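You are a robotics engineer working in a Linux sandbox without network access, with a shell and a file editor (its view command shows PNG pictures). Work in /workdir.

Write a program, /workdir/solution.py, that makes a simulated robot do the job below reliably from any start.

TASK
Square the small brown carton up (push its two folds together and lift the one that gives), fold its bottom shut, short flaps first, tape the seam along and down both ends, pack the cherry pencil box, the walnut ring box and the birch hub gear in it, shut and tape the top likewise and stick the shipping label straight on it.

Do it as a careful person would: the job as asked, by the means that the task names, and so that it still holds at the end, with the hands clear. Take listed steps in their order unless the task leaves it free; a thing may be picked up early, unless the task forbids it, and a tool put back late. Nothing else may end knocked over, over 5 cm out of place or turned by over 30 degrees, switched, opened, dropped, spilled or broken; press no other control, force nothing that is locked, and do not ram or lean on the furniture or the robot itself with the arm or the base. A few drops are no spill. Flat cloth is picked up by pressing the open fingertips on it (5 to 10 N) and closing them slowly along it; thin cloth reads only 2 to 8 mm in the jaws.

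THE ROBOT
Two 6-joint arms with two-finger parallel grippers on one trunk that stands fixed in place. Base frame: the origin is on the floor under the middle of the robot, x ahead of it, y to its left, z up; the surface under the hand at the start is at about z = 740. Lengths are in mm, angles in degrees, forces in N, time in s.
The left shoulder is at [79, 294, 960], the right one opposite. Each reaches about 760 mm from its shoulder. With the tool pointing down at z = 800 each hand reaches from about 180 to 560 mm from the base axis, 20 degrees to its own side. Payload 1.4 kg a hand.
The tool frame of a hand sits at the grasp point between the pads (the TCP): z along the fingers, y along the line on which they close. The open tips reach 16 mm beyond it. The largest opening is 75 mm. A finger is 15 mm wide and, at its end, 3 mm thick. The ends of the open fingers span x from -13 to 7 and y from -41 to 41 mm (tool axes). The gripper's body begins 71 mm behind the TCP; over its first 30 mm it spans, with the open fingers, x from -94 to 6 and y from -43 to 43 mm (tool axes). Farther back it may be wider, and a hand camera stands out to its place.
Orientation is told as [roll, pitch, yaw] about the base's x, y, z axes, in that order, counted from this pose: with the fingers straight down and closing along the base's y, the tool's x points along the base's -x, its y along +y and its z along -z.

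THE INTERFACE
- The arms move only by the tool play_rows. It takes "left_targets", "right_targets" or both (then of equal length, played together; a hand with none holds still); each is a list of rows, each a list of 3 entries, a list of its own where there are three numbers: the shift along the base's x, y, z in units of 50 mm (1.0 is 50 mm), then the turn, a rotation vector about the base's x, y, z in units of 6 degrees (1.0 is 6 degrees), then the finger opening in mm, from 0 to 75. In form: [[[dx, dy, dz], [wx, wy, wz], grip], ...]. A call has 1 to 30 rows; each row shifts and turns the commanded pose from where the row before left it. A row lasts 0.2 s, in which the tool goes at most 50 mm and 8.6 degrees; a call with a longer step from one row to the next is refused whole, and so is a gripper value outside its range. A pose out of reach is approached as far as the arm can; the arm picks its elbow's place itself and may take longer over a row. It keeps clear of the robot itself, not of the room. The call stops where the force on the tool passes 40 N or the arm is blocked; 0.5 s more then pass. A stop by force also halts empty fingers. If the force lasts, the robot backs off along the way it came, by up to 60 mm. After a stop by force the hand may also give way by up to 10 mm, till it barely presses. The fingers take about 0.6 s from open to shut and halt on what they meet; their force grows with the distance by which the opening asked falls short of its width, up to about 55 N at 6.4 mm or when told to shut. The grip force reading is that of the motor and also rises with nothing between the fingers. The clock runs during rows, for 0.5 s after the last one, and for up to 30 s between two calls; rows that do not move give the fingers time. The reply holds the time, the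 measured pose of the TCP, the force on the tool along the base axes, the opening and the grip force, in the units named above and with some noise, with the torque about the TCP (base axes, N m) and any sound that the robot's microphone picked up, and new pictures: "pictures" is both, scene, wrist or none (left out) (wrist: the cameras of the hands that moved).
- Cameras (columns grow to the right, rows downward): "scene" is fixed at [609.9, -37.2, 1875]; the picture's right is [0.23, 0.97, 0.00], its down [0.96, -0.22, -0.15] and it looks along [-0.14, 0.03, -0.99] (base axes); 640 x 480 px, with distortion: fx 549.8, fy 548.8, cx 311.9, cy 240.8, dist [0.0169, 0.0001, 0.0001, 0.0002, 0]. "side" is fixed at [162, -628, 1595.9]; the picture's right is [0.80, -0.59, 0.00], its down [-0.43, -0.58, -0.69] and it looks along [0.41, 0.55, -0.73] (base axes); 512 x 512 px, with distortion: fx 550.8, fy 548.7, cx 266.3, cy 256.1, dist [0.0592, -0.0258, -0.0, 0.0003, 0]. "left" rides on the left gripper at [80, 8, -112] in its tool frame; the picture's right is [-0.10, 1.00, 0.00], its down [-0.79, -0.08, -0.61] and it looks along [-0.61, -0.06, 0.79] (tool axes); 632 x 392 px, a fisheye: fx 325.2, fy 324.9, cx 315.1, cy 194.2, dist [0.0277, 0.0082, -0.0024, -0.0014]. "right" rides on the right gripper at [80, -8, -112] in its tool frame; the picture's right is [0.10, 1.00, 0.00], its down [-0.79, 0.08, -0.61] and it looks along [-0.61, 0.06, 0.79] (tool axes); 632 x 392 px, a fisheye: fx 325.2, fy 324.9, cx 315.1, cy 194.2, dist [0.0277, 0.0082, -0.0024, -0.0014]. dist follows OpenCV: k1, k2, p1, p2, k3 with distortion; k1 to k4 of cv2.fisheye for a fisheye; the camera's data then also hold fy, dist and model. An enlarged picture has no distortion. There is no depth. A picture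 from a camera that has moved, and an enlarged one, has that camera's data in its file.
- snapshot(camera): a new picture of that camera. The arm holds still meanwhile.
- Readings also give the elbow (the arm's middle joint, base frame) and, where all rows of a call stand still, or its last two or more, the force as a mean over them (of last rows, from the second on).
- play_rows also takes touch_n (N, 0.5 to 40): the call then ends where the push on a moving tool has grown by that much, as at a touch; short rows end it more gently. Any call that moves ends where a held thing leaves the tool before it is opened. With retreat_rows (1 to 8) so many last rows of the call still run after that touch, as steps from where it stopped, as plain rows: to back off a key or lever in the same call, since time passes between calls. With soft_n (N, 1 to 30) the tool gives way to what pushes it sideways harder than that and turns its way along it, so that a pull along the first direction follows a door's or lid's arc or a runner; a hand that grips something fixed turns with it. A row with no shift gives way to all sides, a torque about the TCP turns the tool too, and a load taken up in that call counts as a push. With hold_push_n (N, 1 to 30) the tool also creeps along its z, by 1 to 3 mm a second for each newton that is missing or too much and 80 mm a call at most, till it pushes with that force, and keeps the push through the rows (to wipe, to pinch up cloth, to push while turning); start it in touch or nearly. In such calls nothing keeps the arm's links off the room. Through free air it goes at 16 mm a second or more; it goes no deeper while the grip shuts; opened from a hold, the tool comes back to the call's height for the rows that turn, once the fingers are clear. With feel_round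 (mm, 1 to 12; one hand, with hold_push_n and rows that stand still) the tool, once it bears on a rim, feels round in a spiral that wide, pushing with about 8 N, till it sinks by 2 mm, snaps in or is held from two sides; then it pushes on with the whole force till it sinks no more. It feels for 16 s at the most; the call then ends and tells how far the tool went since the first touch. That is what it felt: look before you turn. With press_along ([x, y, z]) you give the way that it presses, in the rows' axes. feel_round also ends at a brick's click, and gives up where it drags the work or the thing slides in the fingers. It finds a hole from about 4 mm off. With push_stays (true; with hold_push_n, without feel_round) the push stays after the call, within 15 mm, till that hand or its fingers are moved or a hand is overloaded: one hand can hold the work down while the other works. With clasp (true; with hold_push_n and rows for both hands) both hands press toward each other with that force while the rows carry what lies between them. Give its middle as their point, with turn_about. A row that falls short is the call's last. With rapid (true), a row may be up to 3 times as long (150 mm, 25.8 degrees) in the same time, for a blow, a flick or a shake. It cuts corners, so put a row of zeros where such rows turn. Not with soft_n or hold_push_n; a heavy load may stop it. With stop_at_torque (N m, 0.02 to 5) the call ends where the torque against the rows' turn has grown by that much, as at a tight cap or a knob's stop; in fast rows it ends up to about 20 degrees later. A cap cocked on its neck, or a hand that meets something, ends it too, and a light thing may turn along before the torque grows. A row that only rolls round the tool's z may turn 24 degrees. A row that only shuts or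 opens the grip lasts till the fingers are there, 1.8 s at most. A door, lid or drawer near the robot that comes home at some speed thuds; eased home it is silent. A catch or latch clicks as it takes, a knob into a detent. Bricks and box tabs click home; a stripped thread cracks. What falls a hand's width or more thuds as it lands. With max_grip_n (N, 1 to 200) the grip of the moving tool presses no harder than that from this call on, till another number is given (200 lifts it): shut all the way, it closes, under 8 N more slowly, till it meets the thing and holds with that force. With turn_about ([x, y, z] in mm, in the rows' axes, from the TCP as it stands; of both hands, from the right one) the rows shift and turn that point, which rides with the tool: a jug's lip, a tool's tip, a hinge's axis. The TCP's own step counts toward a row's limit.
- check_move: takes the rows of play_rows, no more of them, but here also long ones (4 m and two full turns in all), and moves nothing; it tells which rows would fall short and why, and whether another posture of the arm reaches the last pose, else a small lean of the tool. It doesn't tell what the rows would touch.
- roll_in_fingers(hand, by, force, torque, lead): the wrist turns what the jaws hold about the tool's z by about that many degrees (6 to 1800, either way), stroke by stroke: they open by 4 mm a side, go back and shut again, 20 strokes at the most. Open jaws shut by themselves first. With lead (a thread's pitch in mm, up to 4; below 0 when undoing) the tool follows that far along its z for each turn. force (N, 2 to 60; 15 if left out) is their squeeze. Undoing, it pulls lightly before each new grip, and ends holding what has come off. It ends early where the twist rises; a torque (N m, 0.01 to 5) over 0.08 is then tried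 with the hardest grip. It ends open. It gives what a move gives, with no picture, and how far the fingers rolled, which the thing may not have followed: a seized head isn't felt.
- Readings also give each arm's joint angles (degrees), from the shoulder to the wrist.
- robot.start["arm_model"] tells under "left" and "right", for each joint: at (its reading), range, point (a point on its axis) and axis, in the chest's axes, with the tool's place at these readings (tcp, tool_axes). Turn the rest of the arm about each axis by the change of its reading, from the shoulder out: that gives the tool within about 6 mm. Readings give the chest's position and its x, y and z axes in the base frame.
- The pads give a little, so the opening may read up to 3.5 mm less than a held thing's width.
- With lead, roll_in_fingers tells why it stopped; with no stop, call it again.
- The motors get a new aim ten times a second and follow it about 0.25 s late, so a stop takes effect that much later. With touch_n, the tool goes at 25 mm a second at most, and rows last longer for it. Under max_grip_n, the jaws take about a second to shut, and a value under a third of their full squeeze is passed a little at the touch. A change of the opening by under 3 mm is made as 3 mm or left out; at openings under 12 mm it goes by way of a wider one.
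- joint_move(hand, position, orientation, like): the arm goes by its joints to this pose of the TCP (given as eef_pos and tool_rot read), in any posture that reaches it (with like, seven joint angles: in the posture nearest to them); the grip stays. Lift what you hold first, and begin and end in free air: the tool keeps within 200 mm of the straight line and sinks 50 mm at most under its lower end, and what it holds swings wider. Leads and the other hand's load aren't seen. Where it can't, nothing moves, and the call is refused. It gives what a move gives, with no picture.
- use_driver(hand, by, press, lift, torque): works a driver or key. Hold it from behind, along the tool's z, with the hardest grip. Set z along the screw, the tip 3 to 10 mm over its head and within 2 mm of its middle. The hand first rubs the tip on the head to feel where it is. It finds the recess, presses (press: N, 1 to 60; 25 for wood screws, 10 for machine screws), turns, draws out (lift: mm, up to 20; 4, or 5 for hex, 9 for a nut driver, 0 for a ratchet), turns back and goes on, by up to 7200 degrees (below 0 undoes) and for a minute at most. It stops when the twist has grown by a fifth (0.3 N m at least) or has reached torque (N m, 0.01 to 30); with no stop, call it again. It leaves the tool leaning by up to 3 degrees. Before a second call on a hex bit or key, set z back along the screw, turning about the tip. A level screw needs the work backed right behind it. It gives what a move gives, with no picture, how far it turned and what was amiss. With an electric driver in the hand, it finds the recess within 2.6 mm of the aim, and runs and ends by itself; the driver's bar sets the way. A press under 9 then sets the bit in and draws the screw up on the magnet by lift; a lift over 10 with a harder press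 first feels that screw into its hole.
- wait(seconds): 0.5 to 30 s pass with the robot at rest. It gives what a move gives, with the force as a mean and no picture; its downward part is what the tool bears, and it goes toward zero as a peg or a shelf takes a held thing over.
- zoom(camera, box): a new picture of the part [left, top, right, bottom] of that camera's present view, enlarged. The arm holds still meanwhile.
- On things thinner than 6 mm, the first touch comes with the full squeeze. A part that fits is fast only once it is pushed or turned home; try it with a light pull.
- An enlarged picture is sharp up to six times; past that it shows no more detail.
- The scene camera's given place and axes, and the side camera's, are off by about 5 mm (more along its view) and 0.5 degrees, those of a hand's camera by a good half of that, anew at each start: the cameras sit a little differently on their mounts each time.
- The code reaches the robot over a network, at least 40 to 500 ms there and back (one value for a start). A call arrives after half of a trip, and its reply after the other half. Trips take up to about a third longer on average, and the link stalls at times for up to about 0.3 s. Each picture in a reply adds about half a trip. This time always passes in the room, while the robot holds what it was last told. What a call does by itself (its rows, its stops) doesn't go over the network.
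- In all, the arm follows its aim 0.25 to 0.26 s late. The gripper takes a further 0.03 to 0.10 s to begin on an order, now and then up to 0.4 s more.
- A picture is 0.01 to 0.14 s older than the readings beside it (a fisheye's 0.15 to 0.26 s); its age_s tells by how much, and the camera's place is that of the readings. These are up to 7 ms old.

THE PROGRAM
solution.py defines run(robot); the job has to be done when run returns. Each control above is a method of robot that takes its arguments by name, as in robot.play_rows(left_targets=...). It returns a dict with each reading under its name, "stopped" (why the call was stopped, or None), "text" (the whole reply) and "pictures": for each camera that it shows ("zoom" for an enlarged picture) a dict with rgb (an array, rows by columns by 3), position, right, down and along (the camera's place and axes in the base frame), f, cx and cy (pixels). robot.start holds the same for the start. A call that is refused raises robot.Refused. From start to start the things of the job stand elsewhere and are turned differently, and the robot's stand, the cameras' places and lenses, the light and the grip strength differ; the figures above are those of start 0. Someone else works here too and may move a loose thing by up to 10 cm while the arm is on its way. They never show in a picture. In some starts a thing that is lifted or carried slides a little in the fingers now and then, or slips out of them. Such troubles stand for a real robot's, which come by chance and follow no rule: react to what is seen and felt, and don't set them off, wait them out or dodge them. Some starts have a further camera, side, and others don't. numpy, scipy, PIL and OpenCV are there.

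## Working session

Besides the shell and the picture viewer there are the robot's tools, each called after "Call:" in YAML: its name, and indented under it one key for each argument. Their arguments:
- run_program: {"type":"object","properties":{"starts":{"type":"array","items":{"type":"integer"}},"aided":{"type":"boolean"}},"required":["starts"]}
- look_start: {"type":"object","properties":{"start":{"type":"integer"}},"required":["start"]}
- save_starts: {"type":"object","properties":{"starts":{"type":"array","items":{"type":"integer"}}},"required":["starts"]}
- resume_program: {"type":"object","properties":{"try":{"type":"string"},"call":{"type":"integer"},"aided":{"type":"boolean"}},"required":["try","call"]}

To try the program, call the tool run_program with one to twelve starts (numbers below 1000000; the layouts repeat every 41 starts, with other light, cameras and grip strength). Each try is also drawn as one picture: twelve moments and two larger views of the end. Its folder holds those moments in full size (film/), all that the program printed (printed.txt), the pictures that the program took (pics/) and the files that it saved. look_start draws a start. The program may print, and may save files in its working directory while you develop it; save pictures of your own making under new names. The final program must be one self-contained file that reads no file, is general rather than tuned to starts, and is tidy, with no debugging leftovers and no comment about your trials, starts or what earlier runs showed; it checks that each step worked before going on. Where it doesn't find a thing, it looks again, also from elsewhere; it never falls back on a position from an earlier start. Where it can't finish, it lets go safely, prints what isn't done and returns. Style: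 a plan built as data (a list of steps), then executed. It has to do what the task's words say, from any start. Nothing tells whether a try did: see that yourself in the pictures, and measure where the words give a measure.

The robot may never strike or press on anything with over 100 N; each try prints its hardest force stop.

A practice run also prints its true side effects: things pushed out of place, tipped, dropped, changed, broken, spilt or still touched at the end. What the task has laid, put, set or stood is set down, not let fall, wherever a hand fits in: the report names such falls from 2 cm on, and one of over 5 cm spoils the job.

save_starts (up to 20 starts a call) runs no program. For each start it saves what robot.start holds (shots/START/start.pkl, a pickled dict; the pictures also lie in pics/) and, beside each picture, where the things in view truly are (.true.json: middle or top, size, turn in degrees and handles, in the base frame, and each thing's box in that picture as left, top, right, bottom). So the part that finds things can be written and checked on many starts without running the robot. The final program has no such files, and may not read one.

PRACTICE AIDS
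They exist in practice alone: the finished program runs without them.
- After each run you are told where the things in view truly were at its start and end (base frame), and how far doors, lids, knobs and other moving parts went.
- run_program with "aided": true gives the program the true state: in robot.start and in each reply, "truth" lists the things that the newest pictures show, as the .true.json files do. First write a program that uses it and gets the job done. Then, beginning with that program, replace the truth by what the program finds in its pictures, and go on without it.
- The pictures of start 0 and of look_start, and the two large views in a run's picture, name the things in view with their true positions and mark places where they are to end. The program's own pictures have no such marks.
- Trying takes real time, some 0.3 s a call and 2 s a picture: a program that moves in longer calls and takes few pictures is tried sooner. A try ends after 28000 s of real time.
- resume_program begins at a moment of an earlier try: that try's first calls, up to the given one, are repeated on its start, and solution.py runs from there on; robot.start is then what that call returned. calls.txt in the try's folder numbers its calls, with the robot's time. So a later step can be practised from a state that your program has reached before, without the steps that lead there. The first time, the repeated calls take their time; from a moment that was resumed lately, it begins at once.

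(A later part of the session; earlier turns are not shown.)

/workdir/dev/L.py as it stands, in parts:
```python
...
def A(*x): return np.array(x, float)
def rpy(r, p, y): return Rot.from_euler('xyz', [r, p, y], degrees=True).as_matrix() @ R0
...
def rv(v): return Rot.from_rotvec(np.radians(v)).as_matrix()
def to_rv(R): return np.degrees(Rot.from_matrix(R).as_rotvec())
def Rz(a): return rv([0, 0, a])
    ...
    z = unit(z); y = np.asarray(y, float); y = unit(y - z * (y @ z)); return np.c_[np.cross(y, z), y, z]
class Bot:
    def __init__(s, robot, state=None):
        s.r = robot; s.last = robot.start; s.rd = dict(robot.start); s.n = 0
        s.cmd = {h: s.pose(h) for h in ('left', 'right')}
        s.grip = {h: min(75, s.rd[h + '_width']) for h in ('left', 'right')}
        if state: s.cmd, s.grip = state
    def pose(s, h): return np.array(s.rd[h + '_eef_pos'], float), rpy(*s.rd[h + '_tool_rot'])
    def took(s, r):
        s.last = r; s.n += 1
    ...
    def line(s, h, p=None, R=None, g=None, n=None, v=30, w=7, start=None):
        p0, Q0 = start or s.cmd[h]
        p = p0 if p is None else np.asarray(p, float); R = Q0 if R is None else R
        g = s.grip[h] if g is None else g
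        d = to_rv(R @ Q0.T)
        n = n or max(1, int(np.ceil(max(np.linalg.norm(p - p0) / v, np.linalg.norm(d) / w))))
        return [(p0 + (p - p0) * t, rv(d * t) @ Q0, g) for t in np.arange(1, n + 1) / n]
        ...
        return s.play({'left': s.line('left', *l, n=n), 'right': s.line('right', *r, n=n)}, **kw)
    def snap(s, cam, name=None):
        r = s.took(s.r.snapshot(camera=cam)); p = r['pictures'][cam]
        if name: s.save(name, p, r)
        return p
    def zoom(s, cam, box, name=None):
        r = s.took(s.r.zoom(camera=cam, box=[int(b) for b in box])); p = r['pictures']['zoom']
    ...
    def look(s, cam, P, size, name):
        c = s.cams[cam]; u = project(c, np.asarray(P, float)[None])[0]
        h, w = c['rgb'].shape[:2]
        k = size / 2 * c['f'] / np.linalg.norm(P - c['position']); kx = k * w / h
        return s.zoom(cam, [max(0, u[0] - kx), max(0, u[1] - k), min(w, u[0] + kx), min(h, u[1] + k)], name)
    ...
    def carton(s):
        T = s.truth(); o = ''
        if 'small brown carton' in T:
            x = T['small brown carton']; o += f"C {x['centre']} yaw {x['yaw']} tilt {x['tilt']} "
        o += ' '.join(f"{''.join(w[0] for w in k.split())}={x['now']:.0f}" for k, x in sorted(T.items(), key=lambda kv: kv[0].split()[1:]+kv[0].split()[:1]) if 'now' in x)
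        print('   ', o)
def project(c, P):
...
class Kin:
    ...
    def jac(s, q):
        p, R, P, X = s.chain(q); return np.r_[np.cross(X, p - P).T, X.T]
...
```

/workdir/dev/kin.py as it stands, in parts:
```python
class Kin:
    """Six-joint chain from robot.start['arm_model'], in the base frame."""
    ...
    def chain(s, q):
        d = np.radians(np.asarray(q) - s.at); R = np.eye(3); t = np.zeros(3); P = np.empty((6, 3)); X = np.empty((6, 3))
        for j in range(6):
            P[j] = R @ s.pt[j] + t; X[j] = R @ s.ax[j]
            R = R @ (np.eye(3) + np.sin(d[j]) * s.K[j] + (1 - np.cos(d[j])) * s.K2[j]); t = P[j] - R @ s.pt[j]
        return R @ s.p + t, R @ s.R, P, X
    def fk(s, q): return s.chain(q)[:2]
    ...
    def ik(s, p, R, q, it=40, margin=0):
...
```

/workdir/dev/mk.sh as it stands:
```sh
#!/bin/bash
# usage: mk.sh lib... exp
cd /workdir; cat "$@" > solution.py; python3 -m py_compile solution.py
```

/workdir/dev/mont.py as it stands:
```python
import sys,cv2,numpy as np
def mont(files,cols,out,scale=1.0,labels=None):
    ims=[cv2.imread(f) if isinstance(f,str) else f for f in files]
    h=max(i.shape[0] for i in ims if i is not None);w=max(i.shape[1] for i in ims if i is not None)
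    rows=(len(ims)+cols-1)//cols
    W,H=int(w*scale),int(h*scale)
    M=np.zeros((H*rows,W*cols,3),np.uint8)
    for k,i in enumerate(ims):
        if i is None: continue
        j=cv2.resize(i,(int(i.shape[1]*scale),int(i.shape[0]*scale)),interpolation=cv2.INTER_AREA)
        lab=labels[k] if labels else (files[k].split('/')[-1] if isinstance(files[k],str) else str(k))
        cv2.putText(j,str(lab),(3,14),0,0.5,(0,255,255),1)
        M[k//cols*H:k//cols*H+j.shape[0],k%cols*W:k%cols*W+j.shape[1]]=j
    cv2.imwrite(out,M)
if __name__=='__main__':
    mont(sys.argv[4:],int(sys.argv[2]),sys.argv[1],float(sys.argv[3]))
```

Call:
run_program:
  starts: [0]

```text
start 0: the program ran to its end; ended at 137 s after 60 calls; force stops 0; side effects: none; picture: runs/006_start0/film.png
truly, at the start (base frame, mm): small brown carton middle [480.0, 52.0, 742.0], turned -83.0 degrees; cherry pencil box middle [389.0, 367.0, 757.0], turned -107.0 degrees; small brown carton inside top [436.0, 47.0, 818.0], turned -83.0 degrees; walnut ring box middle [274.0, 105.0, 760.0], turned -179.0 degrees; birch hub gear middle [512.0, 337.0, 754.0], turned 19.0 degrees; shipping label middle [649.0, -378.0, 815.0], turned -116.0 degrees; small brown carton left bottom flap middle [391.0, 77.0, 748.0], turned to 0.0 degrees (shut 90.0, open 0.0); small brown carton back bottom flap middle [411.0, -107.0, 751.0], turned to 0.0 degrees (shut 90.0, open 0.0); small brown carton front bottom flap middle [392.0, 41.0, 742.0], turned to 0.0 degrees (shut 90.0, open 0.0); small brown carton right bottom flap middle [419.0, -142.0, 744.0], turned to -0.0 degrees (shut 90.0, open 0.0); small brown carton left wall middle [476.0, 87.0, 748.0], turned to 2.0 degrees (shut 90.0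, open 0.0); small brown carton back wall middle [499.0, -96.0, 751.0], turned to 178.0 degrees (shut 90.0, open 0.0); small brown carton left top flap middle [560.0, 98.0, 748.0], turned to 0.0 degrees (shut 90.0, open 0.0); small brown carton right wall middle [503.0, -131.0, 744.0], turned to 2.0 degrees (shut 90.0, open 0.0); small brown carton front top flap middle [568.0, 64.0, 742.0], turned to 0.0 degrees (shut 90.0, open 0.0); small brown carton back top flap middle [587.0, -85.0, 751.0], turned to 0.0 degrees (shut 90.0, open 0.0)
truly, at the end (base frame, mm): small brown carton middle [480.0, 52.0, 742.0], turned -83.0 degrees; cherry pencil box middle [389.0, 367.0, 757.0], turned -107.0 degrees; small brown carton inside top [436.0, 47.0, 818.0], turned -83.0 degrees; walnut ring box middle [274.0, 105.0, 760.0], turned -179.0 degrees; birch hub gear middle [512.0, 337.0, 754.0], turned 19.0 degrees; shipping label middle [649.0, -378.0, 815.0], turned -116.0 degrees; red tape gun middle [405.0, -470.0, 769.0], turned -4.0 degrees; label feeder middle [673.0, -390.0, 777.0], turned -116.0 degrees; small brown carton left top flap middle [560.0, 98.0, 748.0], turned to 0.0 degrees (shut 90.0, open 0.0); small brown carton left wall middle [476.0, 87.0, 748.0], turned to 2.0 degrees (shut 90.0, open 0.0); small brown carton right bottom flap middle [419.0, -142.0, 744.0], turned to -0.0 degrees (shut 90.0, open 0.0); small brown carton right wall middle [503.0, -131.0, 744.0], turned to 2.0 degrees (shut 90.0, open 0.0); small brown carton left bottom flap middle [391.0, 77.0, 748.0], turned to 0.0 degrees (shut 90.0, open 0.0); small brown carton front top flap middle [568.0, 64.0, 742.0], turned to 0.0 degrees (shut 90.0, open 0.0); small brown carton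 back bottom flap middle [411.0, -107.0, 751.0], turned to 0.0 degrees (shut 90.0, open 0.0); small brown carton back wall middle [499.0, -96.0, 751.0], turned to 178.0 degrees (shut 90.0, open 0.0)
truly, parts that move: small brown carton left bottom flap turns from 90 (shut) to 0 (open) degrees: 0 at the start, 0 to 0 on the way, 0 at the end; small brown carton back bottom flap turns from 90 (shut) to 0 (open) degrees: 0 at the start, 0 to 0 on the way, 0 at the end; small brown carton front bottom flap turns from 90 (shut) to 0 (open) degrees: 0 at the start, 0 to 0 on the way, 0 at the end; small brown carton right bottom flap turns from 90 (shut) to 0 (open) degrees: -0 at the start, -0 to -0 on the way, -0 at the end; small brown carton left wall turns from 90 (shut) to 0 (open) degrees: 2 at the start, 2 to 2 on the way, 2 at the end; small brown carton back wall turns from 90 (shut) to 0 (open) degrees: 178 at the start, 178 to 178 on the way, 178 at the end; small brown carton left top flap turns from 90 (shut) to 0 (open) degrees: 0 at the start, 0 to 0 on the way, 0 at the end; small brown carton right wall turns from 90 (shut) to 0 (open) degrees: 2 at the start, 2 to 2 on the way, 2 at the end
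creep [ 0.   0.   0.  -0.3  0.1  0.1]
creep [ 0.   0.  -0.1  0.   0.   0. ]
creep [ 0.1  0.   0.2 -0.3 -0.3  0. ]
creep [ 0.  -0.1  0.   0.   0.  -0.1]
creep [-0.1  0.  -0.1  0.  -0.4  0.1]
creep [0.  0.  0.  0.  0.  0.1]
creep [ 0.  -0.1  0.  -0.2  0.  -0.8]
creep [0.  0.  0.  0.  0.1 0. ]
creep [-0.1  0.   0.  -0.4 -0.3  0.7]
creep [ 0.   0.   0.   0.   0.  -0.1]
```

```bash
cd /workdir; d=$(ls -d runs/* | sort | tail -1); cat $d/printed.txt; cat dev/lib0.py dev/kin.py > dev/L.py; python3 -c "
import sys; sys.path.insert(0,'dev')
from L import *
log,m=pickle.load(open('$d/log.pkl','rb'))
for h in ['left']:
  K=Kin(m[h],A(-.2,-.2,960))
  p,R,P,X=K.chain(A(0,0,90,90,90,0)); print(p,R,P,X,sep='\n')
  for i in range(1,26):
    qc,qm,(p,R),F,M=log[i][h]; pf,Rf=K.fk(qm)
    print('dq',qc-log[i-1][h][0],'err',qm-qc,'fk',pf-p, F)
"
```

```text
creep [ 0.   0.   0.  -0.3  0.1  0.1]
creep [ 0.   0.  -0.1  0.   0.   0. ]
creep [ 0.1  0.   0.2 -0.3 -0.3  0. ]
creep [ 0.  -0.1  0.   0.   0.  -0.1]
creep [-0.1  0.  -0.1  0.  -0.4  0.1]
creep [0.  0.  0.  0.  0.  0.1]
creep [ 0.  -0.1  0.  -0.2  0.  -0.8]
creep [0.  0.  0.  0.  0.1 0. ]
creep [-0.1  0.   0.  -0.4 -0.3  0.7]
creep [ 0.   0.   0.   0.   0.  -0.1]
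[ 280.8  299.8 1043.7]
[[-1. -0.  0.]
 [-0.  1.  0.]
 [-0.  0. -1.]]
[[  59.8  299.8  919.1]
 [  79.8  299.8  960. ]
 [  79.8  299.8 1224. ]
 [ 324.8  299.8 1284. ]
 [ 364.3  299.8 1210. ]
 [ 324.8  299.8 1174.7]]
[[ 0.  0. -1.]
 [-0.  1.  0.]
 [-0.  1. -0.]
 [-0.  1. -0.]
 [ 1.  0.  0.]
 [-0. -0.  1.]]
dq [ 2.1 -2.8  1.4 -1.9  2.2  0.2] err [-0.4  1.5 -0.8  1.4 -1.1 -0.7] fk [-0.2 -0.1 -0.2] [4.5, 1.0, 3.5]
dq [ -2.6   4.6  17.7  25.1  -7.3 -10.7] err [ 0.2 -1.5 -0.4 -1.6  0.9  0.8] fk [-0.5 -0.1 -0.1] [0.1, -0.4, 1.0]
dq [-0.1  2.3  2.6 -0.9  0.4 -1.1] err [ 0.3 -1.3 -0.2 -0.6  0.3  0.7] fk [-0.1 -0.3 -0.1] [-2.3, -0.8, 0.4]
dq [-10.5   4.8  -6.8 -16.9   7.2 -22.6] err [ 0.5 -1.7  1.8  1.5 -1.   1.6] fk [-0.5 -0.2  0.3] [-4.0, -0.5, -1.2]
dq [-0.6 -1.8 -2.5  0.5 -1.2  1. ] err [ 0.3 -0.   1.   0.6  0.1 -0.1] fk [-0.3 -0.2  0.2] [-3.0, -0.6, -1.3]
dq [ 7.7  3.8 -3.3  4.  -9.  36.4] err [-0.2 -1.6  1.1 -0.9  1.2 -1.8] fk [-0.2  0.2  0.2] [-6.6, 0.0, -2.9]
dq [-0.5  1.4  1.3  2.6 -2.3  1.4] err [ 0.1 -1.8  0.  -1.4  1.1 -0.8] fk [-0.   0.1 -0.2] [-2.1, -0.1, 0.4]
dq [ -5.3  -1.1   6.5   6.9  -3.3 -31.9] err [ 0.2 -0.2 -0.6 -1.   0.8  1.2] fk [ 0.2 -0.6  0.2] [1.1, -0.1, 1.2]
dq [-2.8  1.4  0.7 -2.8  1.3 -2.9] err [ 0.3 -1.2 -0.6  1.2 -0.4  0.7] fk [-0.3 -0.3  0.3] [-0.5, -0.4, 1.4]
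dq [  6.7 -10.1   0.8  -3.4 -10.2   3.3] err [-0.3  1.8 -0.9  1.3  1.2 -0.8] fk [-0.4  0.   0.2] [5.1, 0.6, 1.5]
dq [ 1.9  0.4 -1.3 -0.5  1.9  0.8] err [-0.3  1.3  0.7  0.7 -0.8 -0.8] fk [ 0.2 -0.1 -0. ] [1.3, -0.1, -0.9]
dq [ -0.6   7.3 -17.2   6.8   4.4  22.8] err [ 0.1 -2.1  2.2 -1.6 -0.7 -1.2] fk [-0.2 -0.6  0.3] [-5.8, -0.5, -3.0]
dq [ 2.7 -2.2  2.2 -2.6 -0.7 -0.4] err [-0.5  0.5 -0.4  1.  -0.2 -0.3] fk [-0.1 -0.  -0.4] [4.2, 1.1, 2.2]
dq [  6.8  -4.1   3.8   6.8  -3.3 -25.5] err [-0.4  1.6 -0.3 -1.3  0.8  0.8] fk [-0.3 -0.1  0.6] [5.5, -0.4, 0.8]
dq [ 2.2 -1.5 -2.2  1.   1.3 -2. ] err [-0.4  1.6  1.5 -1.2 -0.3  0.8] fk [-0.2 -0.4 -0.1] [0.9, 0.7, -1.9]
dq [ -9.3  -5.2  14.9 -11.2 -13.7  25.6] err [ 0.3  1.7 -0.4  1.1  0.9 -1.2] fk [-0.4 -0.5  0.5] [5.3, -0.9, 1.9]
dq [ 0.5  0.6  2.8 -2.6 -0.   1.5] err [-0.   0.8 -0.3  1.   0.6 -1.1] fk [-0.5 -0.5  0.4] [4.6, -0.5, 1.9]
dq [  6.5   5.5  -4.2   7.2  36.4 -27.3] err [-0.3 -1.6  1.4 -1.4 -2.1  1.5] fk [-0.4 -0.2  0.1] [-4.6, 2.0, -1.7]
dq [ 1.  -1.1  1.3 -0.2  0.   1.7] err [-0.4 -0.4 -0.  -0.7 -0.8 -0.8] fk [ 0.  -0.1  0. ] [-0.7, 1.6, 0.5]
dq [-14.9   8.9  -3.5  -6.6  -4.1  17.3] err [ 0.2 -1.9  2.3  0.6  1.2 -1.1] fk [-0.2  0.1  0.1] [-5.0, -1.1, -1.0]
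dq [ 3.   1.7 -0.1 -0.5  2.3 -2.5] err [-0.3 -1.8  1.9  0.6 -1.1  0.9] fk [-0.1 -0.3 -0.1] [-6.0, 1.0, -1.1]
dq [  0.6 -10.4  -5.1  -8.4 -18.5 -21.6] err [-0.4  1.2  1.9  1.   1.4  1.2] fk [-0.1 -0.1 -0.1] [0.3, 0.2, -1.3]
dq [ 2.1 -0.5  2.9  2.8  0.   1.5] err [-0.4  1.3 -0.  -1.3  0.8 -0.6] fk [-0.1 -0.5  0.4] [4.5, 0.6, 1.6]
dq [ 2.1 -4.7 -5.9 -3.8  2.7 15.6] err [-0.4  1.4  1.9  0.9 -0.8 -1.3] fk [-0.3 -0.4  0.3] [0.4, 1.9, -1.6]
dq [ 2.4  0.5 -2.8  1.3  0.4  2. ] err [-0.5  0.9  2.1 -0.4 -0.9 -1. ] fk [-0.1 -0.7 -0. ] [-1.0, 0.0, -2.4]
```

```bash
cd /workdir; cat > dev/rect.py <<'E'
import sys; sys.path.insert(0,'/workdir/dev')
from L import *
def loadcam(png):
    import os
    if os.path.exists(png[:-4]+'.pkl'): c=pickle.load(open(png[:-4]+'.pkl','rb'))['cam']
    else: c=json.load(open(png[:-4]+'.json'))
    c={k:(np.array(v) if isinstance(v,list) else v) for k,v in c.items()}
    c['rgb']=cv2.imread(png)[:,:,::-1].copy(); return c
def rect(c,O,ex,ey,xr,yr,s=3,grid=20):
    xs=np.arange(xr[0],xr[1],1/s); ys=np.arange(yr[1],yr[0],-1/s)
    P=O+xs[None,:,None]*ex+ys[:,None,None]*ey
    u=project(c,P).astype(np.float32)
    im=cv2.remap(c['rgb'],u[...,0],u[...,1],cv2.INTER_CUBIC)[:,:,::-1].copy()
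    if grid:
        o=im.copy()
        for x in range(int(np.ceil(xr[0]/grid))*grid,int(xr[1]),grid):
            cv2.line(o,(int((x-xr[0])*s),0),(int((x-xr[0])*s),im.shape[0]),(255,255,0),1); cv2.putText(im,str(x),(int((x-xr[0])*s)+2,12),0,0.35,(0,255,255),1)
        for y in range(int(np.ceil(yr[0]/grid))*grid,int(yr[1]),grid):
            cv2.line(o,(0,int((yr[1]-y)*s)),(im.shape[1],int((yr[1]-y)*s)),(255,255,0),1); cv2.putText(im,str(y),(2,int((yr[1]-y)*s)-2),0,0.35,(0,255,255),1)
        im=cv2.addWeighted(im,0.75,o,0.25,0)
    return im
E
python3 -c "
import sys; sys.path.insert(0,'dev')
from rect import *
c=loadcam('runs/003_start0/pics/003_zoom.png')
ex=Rz(-4)[:,0]; ey=Rz(-4)[:,1]
a=rect(c,A(405,-470,796),ex,ey,(-180,180),(-80,80),4,10)
c=loadcam('runs/003_start0/pics/005_zoom.png')
b=rect(c,A(405,-470,796),ex,ey,(-180,180),(-80,80),4,10)
cv2.imwrite('dev/t.png',np.vstack([a,b]))
"
```

```text
(no output)
```

View /workdir/dev/t.png

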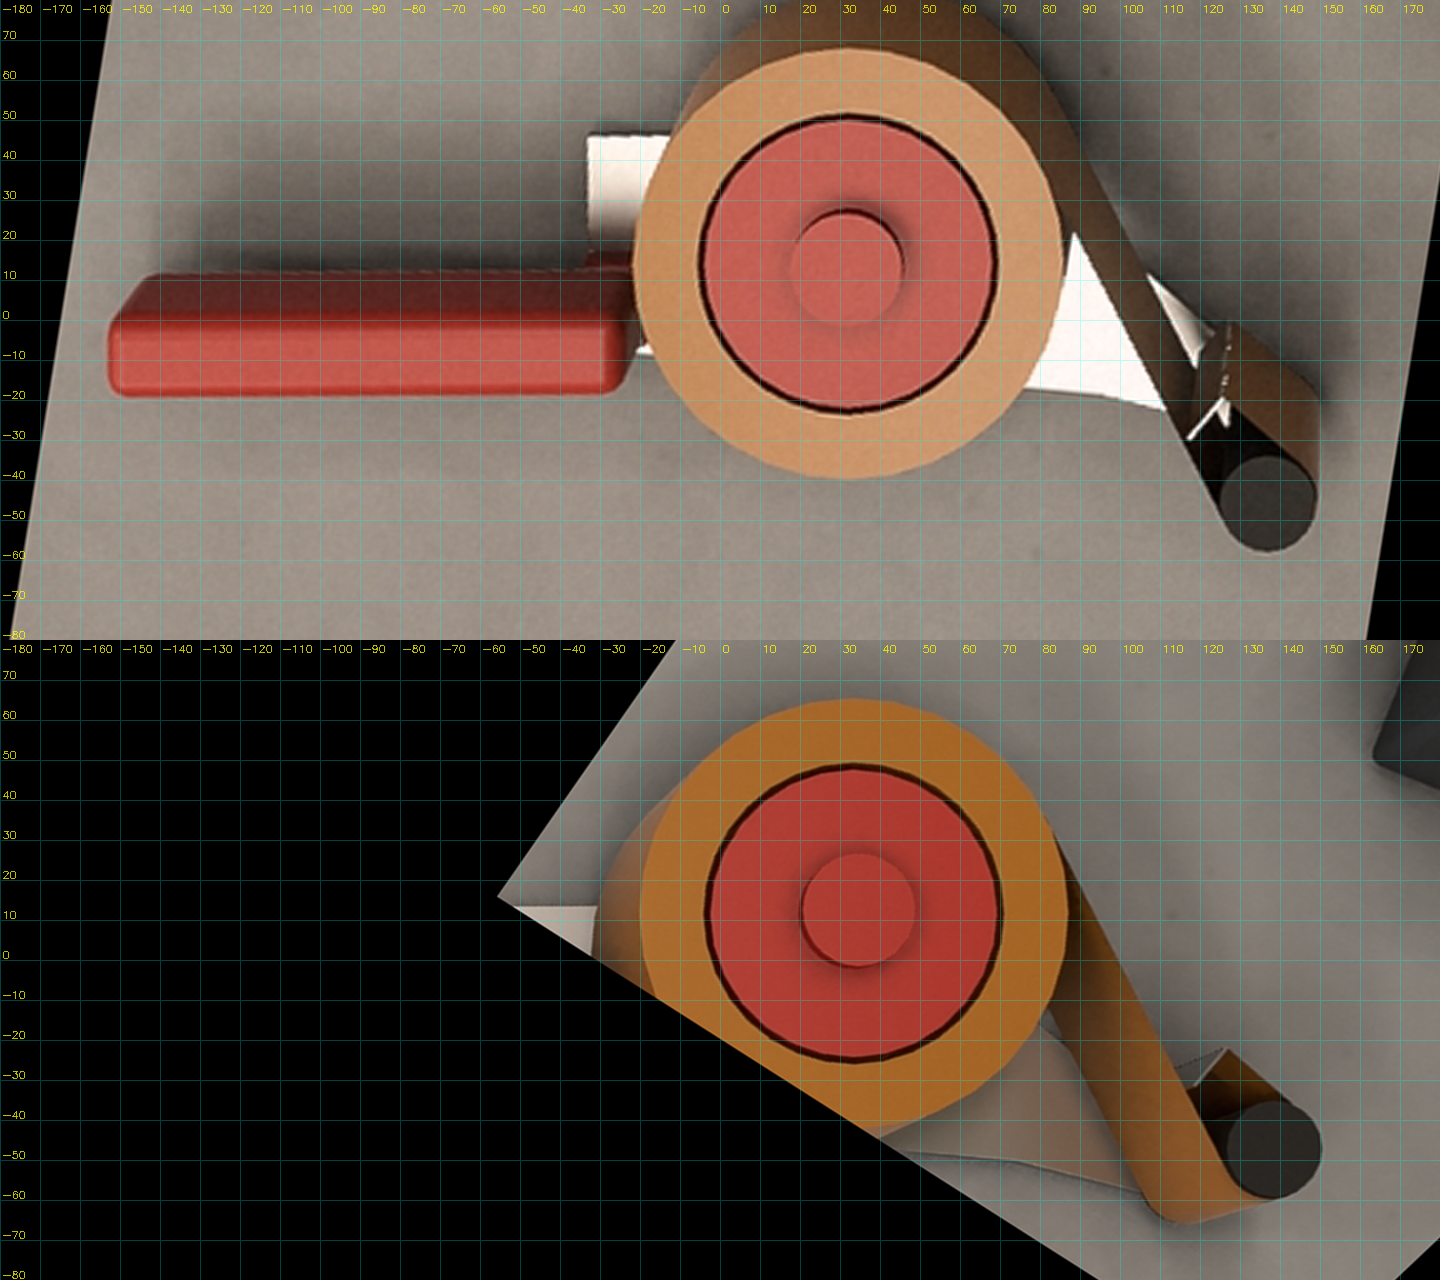

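```bash
cd /workdir
python3 -c "
import sys; sys.path.insert(0,'dev')
from L import *
np.set_printoptions(precision=2)
log,m=pickle.load(open('runs/006_start0/log.pkl','rb'))
for h in ['left','right']:
  K=Kin(m[h],A(-.2,-.2,960))
  dq=np.array([log[i][h][0]-log[i-1][h][0] for i in range(1,50)]); e=np.array([log[i][h][1]-log[i][h][0] for i in range(1,50)])
  mv=np.array([log[i][h][1]-log[i-1][h][1] for i in range(1,50)])
  tau=np.array([K.jac(log[i][h][1]).T@np.r_[np.array(log[i][h][3])/1000,log[i][h][4]] for i in range(1,50)])
  for j in range(6):
    ok=abs(mv[:,j])>0.4
    X=np.c_[np.ones(49),np.sign(mv[:,j]),dq[:,j]][ok]
    c=np.linalg.lstsq(X,e[ok,j],rcond=None)[0]
    k=np.polyfit(np.radians(e[:,j]),tau[:,j],1)
    print(h,j,c,np.std(X@c-e[ok,j]),ok.sum(),'kp',k, np.std(np.polyval(k,np.radians(e[:,j]))-tau[:,j]))
"
```

```text
left 0 [-0.04 -0.37  0.01] 0.104041430159987 38 kp [38.74 -0.04] 0.3026049593015036
left 1 [ 0.02 -1.42 -0.05] 0.32399324369434473 29 kp [-4.4   0.13] 0.6059158126951768
left 2 [ 0.63 -0.77 -0.03] 0.5271260709340103 40 kp [56.97 -0.5 ] 0.6767658768647116
left 3 [-0.11 -0.96 -0.04] 0.29697222653348504 36 kp [-10.89   0.08] 0.9050428671616204
left 4 [-0.04 -0.81 -0.03] 0.21676280887134486 34 kp [0.64 0.03] 0.12902389441995818
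left 5 [-0.08 -0.69 -0.02] 0.3237994961901271 46 kp [ 2.29 -0.01] 0.05091337983552716
right 0 [-0.12 -0.37  0.  ] 0.14306327791324736 43 kp [29.08  0.04] 0.25614218823368073
right 1 [ 0.19 -1.51 -0.01] 0.2048087993846121 28 kp [8.42 0.02] 0.6911724987871423
right 2 [ 0.13 -0.91 -0.05] 0.41074697758174783 30 kp [47.42 -0.11] 0.6294896988465251
right 3 [ 0.17 -1.1  -0.02] 0.3117687587365005 31 kp [ 3.39 -0.03] 0.8172317156635187
right 4 [-0.13 -1.04 -0.02] 0.16655090746247547 39 kp [1.03 0.01] 0.12121785036478545
right 5 [-0.12 -0.63 -0.03] 0.2301614719852861 39 kp [2.06 0.  ] 0.052628176059326244
```

```bash
cd /workdir; python3 -c "
import sys; sys.path.insert(0,'dev')
from rect import *
from mont import mont
ims=[]
for i in range(40):
  c=loadcam(f'shots/{i}/pics/000_scene.png')
  a=rect(c,A(0,0,742),A(0,-1,0),A(1,0,0),(-650,750),(-50,950),0.3,0)
  for x in (200,400,600): cv2.line(a,(0,int((950-x)*.3)),(420,int((950-x)*.3)),(255,255,0),1)
  for y in (-300,0,300): cv2.line(a,(int((650-y)*.3),0),(int((650-y)*.3),300),(255,255,0),1)
  ims.append(a)
mont(ims[:20],5,'dev/m0.png',1,list(range(20)));mont(ims[20:],5,'dev/m1.png',1,list(range(20,40)))
"
```

```text
(no output)
```

View /workdir/dev/m0.png

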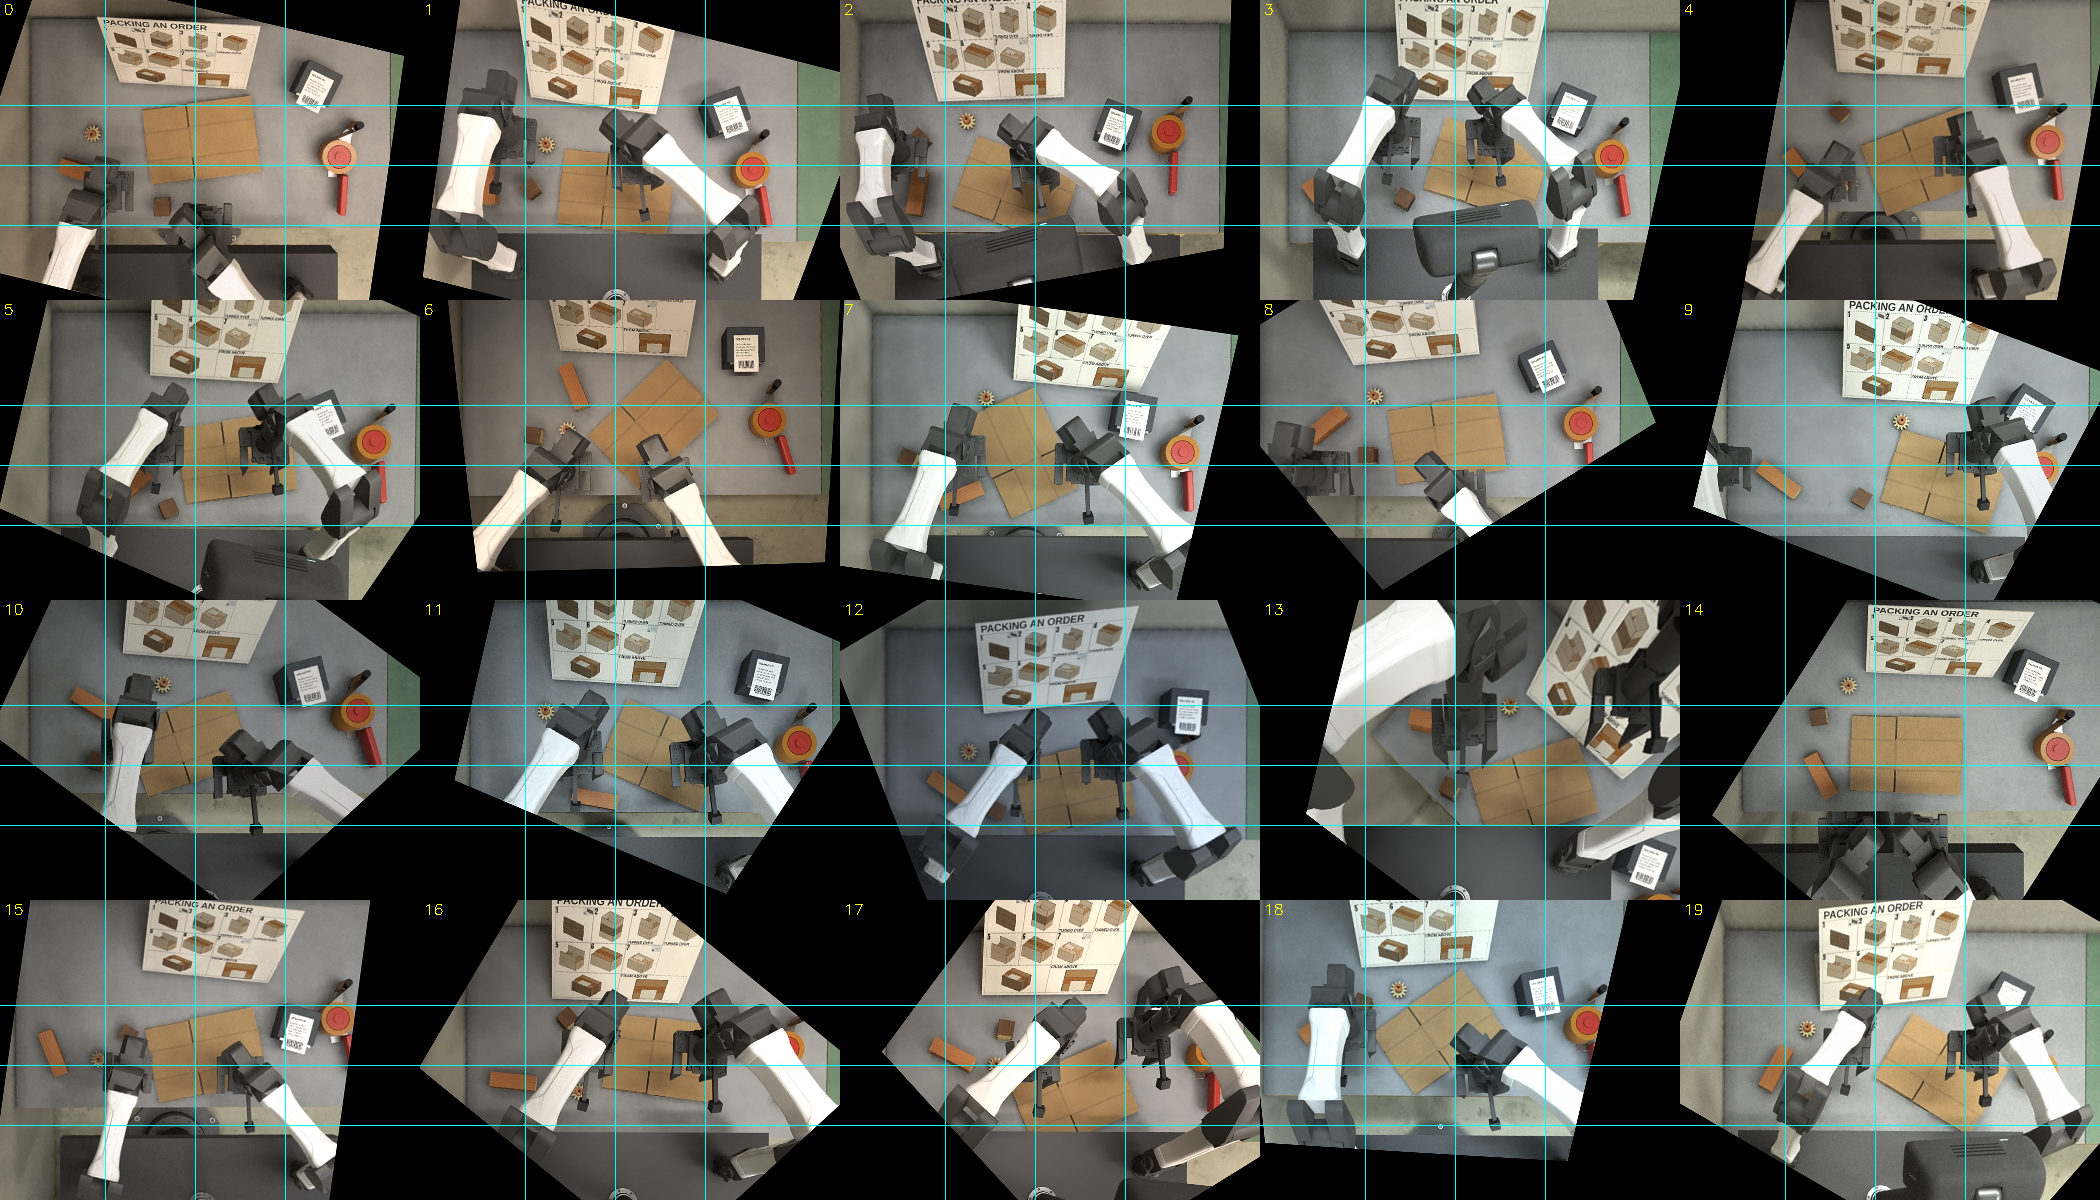

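View /workdir/dev/m1.png

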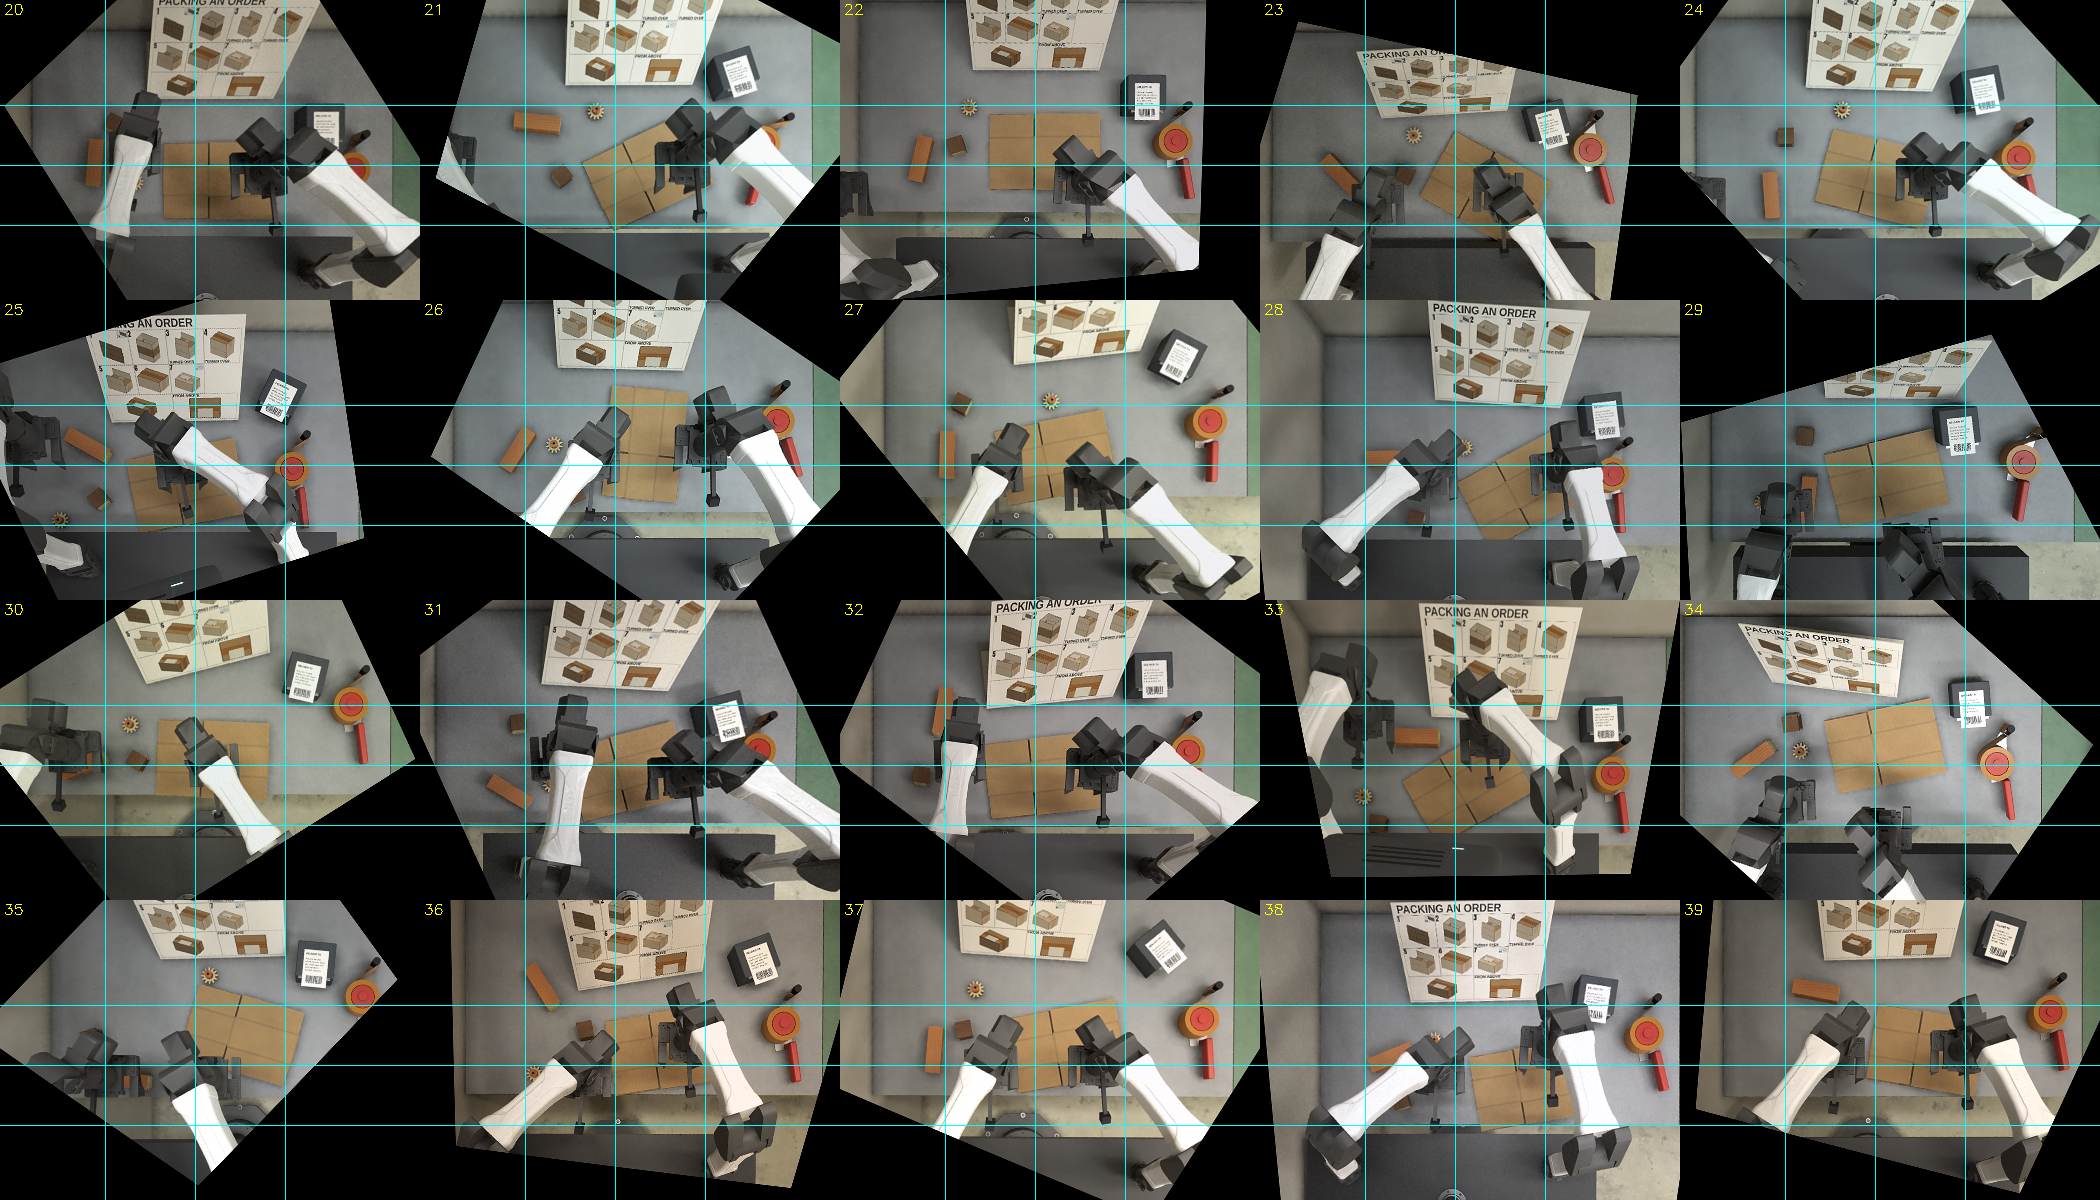

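```bash
cd /workdir
python3 - <<'E'
s=open('/workdir/dev/lib0.py').read()
head=s[:s.index('class Bot:')]
tail=s[s.index('    def snap(s'):]
body='''
BAND = A(0.37, 1.5, 0.95, 1.1, 0.95, 0.7)
BIAS = A(0, 0, -0.4, 0, 0, 0)
TIP = A(-3, 0, 16)
HANDS = ('left', 'right')
class Bot:
    def __init__(s, robot, resume=None):
        s.r = robot; s.last = robot.start; s.rd = dict(robot.start); s.n = 0
        if resume:
            st = pickle.load(open(resume[0] + '/states.pkl', 'rb'))
            s.__dict__.update(st[0]); s.__dict__.update(pickle.loads(st[resume[1]])); s.states = {k: v for k, v in st.items() if k <= resume[1]}
            return
        s.cams = {k: robot.start['pictures'][k] for k in ('scene', 'side') if k in robot.start['pictures']}
        s.K = {h: Kin(robot.start['arm_model'][h], np.array(robot.start['chest position'])) for h in HANDS}
        s.cmd = {h: s.pose(h) for h in HANDS}; s.des = dict(s.cmd); s.q = {h: s.qm(h) for h in HANDS}
        s.comp = {h: np.zeros(6) for h in HANDS}; s.mem = {}
        s.grip = {h: min(75, s.rd[h + '_width']) for h in HANDS}
        s.states = {0: dict(cams=s.cams, K=s.K)}
    def keep(s):
        s.states[s.n] = pickle.dumps({k: getattr(s, k) for k in ('n', 'cmd', 'des', 'q', 'comp', 'grip', 'rd', 'mem')})
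        pickle.dump(s.states, open('states.pkl', 'wb'))
    def qm(s, h): return np.array(s.rd[h + '_joint angles'])[[0, 1, 3, 4, 5, 6]]
    def pose(s, h): return np.array(s.rd[h + '_eef_pos'], float), rpy(*s.rd[h + '_tool_rot'])
    def took(s, r):
        s.last = r; s.n += 1
        for k, v in r.items():
            if k not in ('pictures', 'truth'): s.rd[k] = v
        return r
    def show(s, tag='', hands=HANDS):
        t = f"[{s.n}] {tag} t={s.rd.get('clock')}"
        for h in hands:
            p, R = s.pose(h); c, C = s.des[h]
            t += f"\\n    {h[0]} tip={p+R@TIP} e={p-c} er={to_rv(R@C.T)} F={s.rd[h+'_contact_force']} w={s.rd[h+'_width']} g={s.rd[h+'_grip_force']} q={np.round(s.qm(h)).astype(int)} eq={s.qm(h)-s.q[h]}"
        print(t)
    def play(s, paths, pictures='none', comp=1.0, **kw):
        n = max(len(v) for v in paths.values()); seq = {}
        for h, path in paths.items():
            q, c = s.q[h], s.comp[h]; seq[h] = []
            for p, R, g in list(path) + [path[-1]] * (n - len(path)):
                q2, e = s.K[h].ik(p, R, q, margin=1)
                if e > 3: print('   IK short', h, round(e), q2)
                c = np.clip(c + 8 * (q2 - q), -BAND * comp, BAND * comp); q = q2
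                seq[h].append((*s.K[h].fk(q + c + BIAS), g))
            s.q[h], s.comp[h], s.des[h] = q, c, path[-1][:2]
        rows = {h: [] for h in paths}; cur = {h: s.cmd[h] for h in paths}; ends = []
        for k in range(n):
            st = {h: (seq[h][k][0] - cur[h][0], to_rv(seq[h][k][1] @ cur[h][1].T)) for h in paths}
            m = max(1, int(np.ceil(max(max(np.linalg.norm(a) / 49, np.linalg.norm(w) / 8.5) for a, w in st.values()))))
            for h in paths:
                rows[h] += [[list(map(float, st[h][0] / 50 / m)), list(map(float, st[h][1] / 6 / m)), float(seq[h][k][2])]] * m
                cur[h] = seq[h][k][:2]
        n = len(next(iter(rows.values())))
        for h in paths: s.cmd[h] = cur[h]; s.grip[h] = seq[h][-1][2]
        for a in range(0, n, 30):
            r = s.took(s.r.play_rows(pictures=pictures if a + 30 >= n else 'none', **{h + '_targets': rows[h][a:a + 30] for h in paths}, **kw))
            if r['stopped']:
                print('STOPPED', r['stopped'])
                for h in paths: s.sync(h)
                break
        if 'sound' in r['text'] or 'heard' in r['text']: print([l for l in r['text'].splitlines() if 'sound' in l or 'heard' in l])
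        s.keep()
        return r
    def sync(s, h):
        s.cmd[h] = s.des[h] = s.pose(h); s.q[h] = s.qm(h); s.comp[h] = np.zeros(6)
    def line(s, h, p=None, R=None, g=None, off=None, n=None, v=30, w=6, start=None):
        """p is where the tool point off (default: TCP) goes"""
        off = np.zeros(3) if off is None else off
        p0, Q0 = (start or s.des[h])[:2]; p0 = p0 + Q0 @ off
        p = p0 if p is None else np.asarray(p, float); R = Q0 if R is None else R
        g = s.grip[h] if g is None else g
        d = to_rv(R @ Q0.T)
        n = n or max(1, int(np.ceil(max(np.linalg.norm(p - p0) / v, np.linalg.norm(d) / w))))
        return [(p0 + (p - p0) * t - rv(d * t) @ Q0 @ off, rv(d * t) @ Q0, g) for t in np.arange(1, n + 1) / n]
    def via(s, h, *pts, **kw):
        path = []
        for a in pts: path += s.line(h, *a, start=path[-1] if path else None, **kw)
        return path
    def go(s, h, p=None, R=None, g=None, off=None, n=None, v=30, w=6, **kw):
        return s.play({h: s.line(h, p, R, g, off, n, v, w)}, **kw)
    def go2(s, l, r, v=30, w=6, off=None, **kw):
        n = max(len(s.line('left', *l, v=v, w=w, off=off)), len(s.line('right', *r, v=v, w=w, off=off)))
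        return s.play({'left': s.line('left', *l, n=n, off=off), 'right': s.line('right', *r, n=n, off=off)}, **kw)
    def tip(s, h): p, R = s.pose(h); return p + R @ TIP
    def dtip(s, h): p, R = s.des[h]; return p + R @ TIP
'''
tail=tail.replace("        return p\n","        s.keep()\n        return p\n")
open('/workdir/dev/lib1.py','w').write(head+open('/workdir/dev/kin.py').read()+body+tail)
E
cp dev/lib1.py dev/L.py
cat > dev/e.py <<'E'
def run(robot):
    b = Bot(robot); C = A(445,52,740); U = A(0,-1,0); V = A(1,0,0); Z = A(0,0,1)
    def P(u,v,z): return C + u*U + v*V + z*Z
    def see(n): b.look('side', P(50,0,60), 450, n); b.carton()
    b.go2((P(-135,0,80), rpy(-40,0,0), 0), (P(285,0,80), rpy(40,0,0), 0), off=TIP); b.show('above')
    b.go2((P(-135,0,20),), (P(285,0,20),), off=TIP, v=15); b.show('above')
    for z in (5,-5,-15):
        b.go2((P(-135,0,z),), (P(285,0,z),), off=TIP, v=5); b.show(f'down {z}')
    b.go2((P(-135,0,-5),), (P(285,0,-5),), off=TIP, v=5)
    see('down')
    b.go2((P(-110,0,-5),), (P(255,0,-5),), off=TIP, v=5); b.show('in'); see('in')
    b.go2((P(-100,0,-5),), (P(240,0,-5),), off=TIP, v=5); b.show('in'); see('in')
    for th in (10,25,45):
        t=np.radians(th)
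        b.go('right', P(110+135*np.cos(t),0,150*np.sin(t)), off=TIP, v=8); b.show(f'th {th}'); see('th')
E
dev/mk.sh dev/lib1.py dev/e.py
```

```text
(no output)
```

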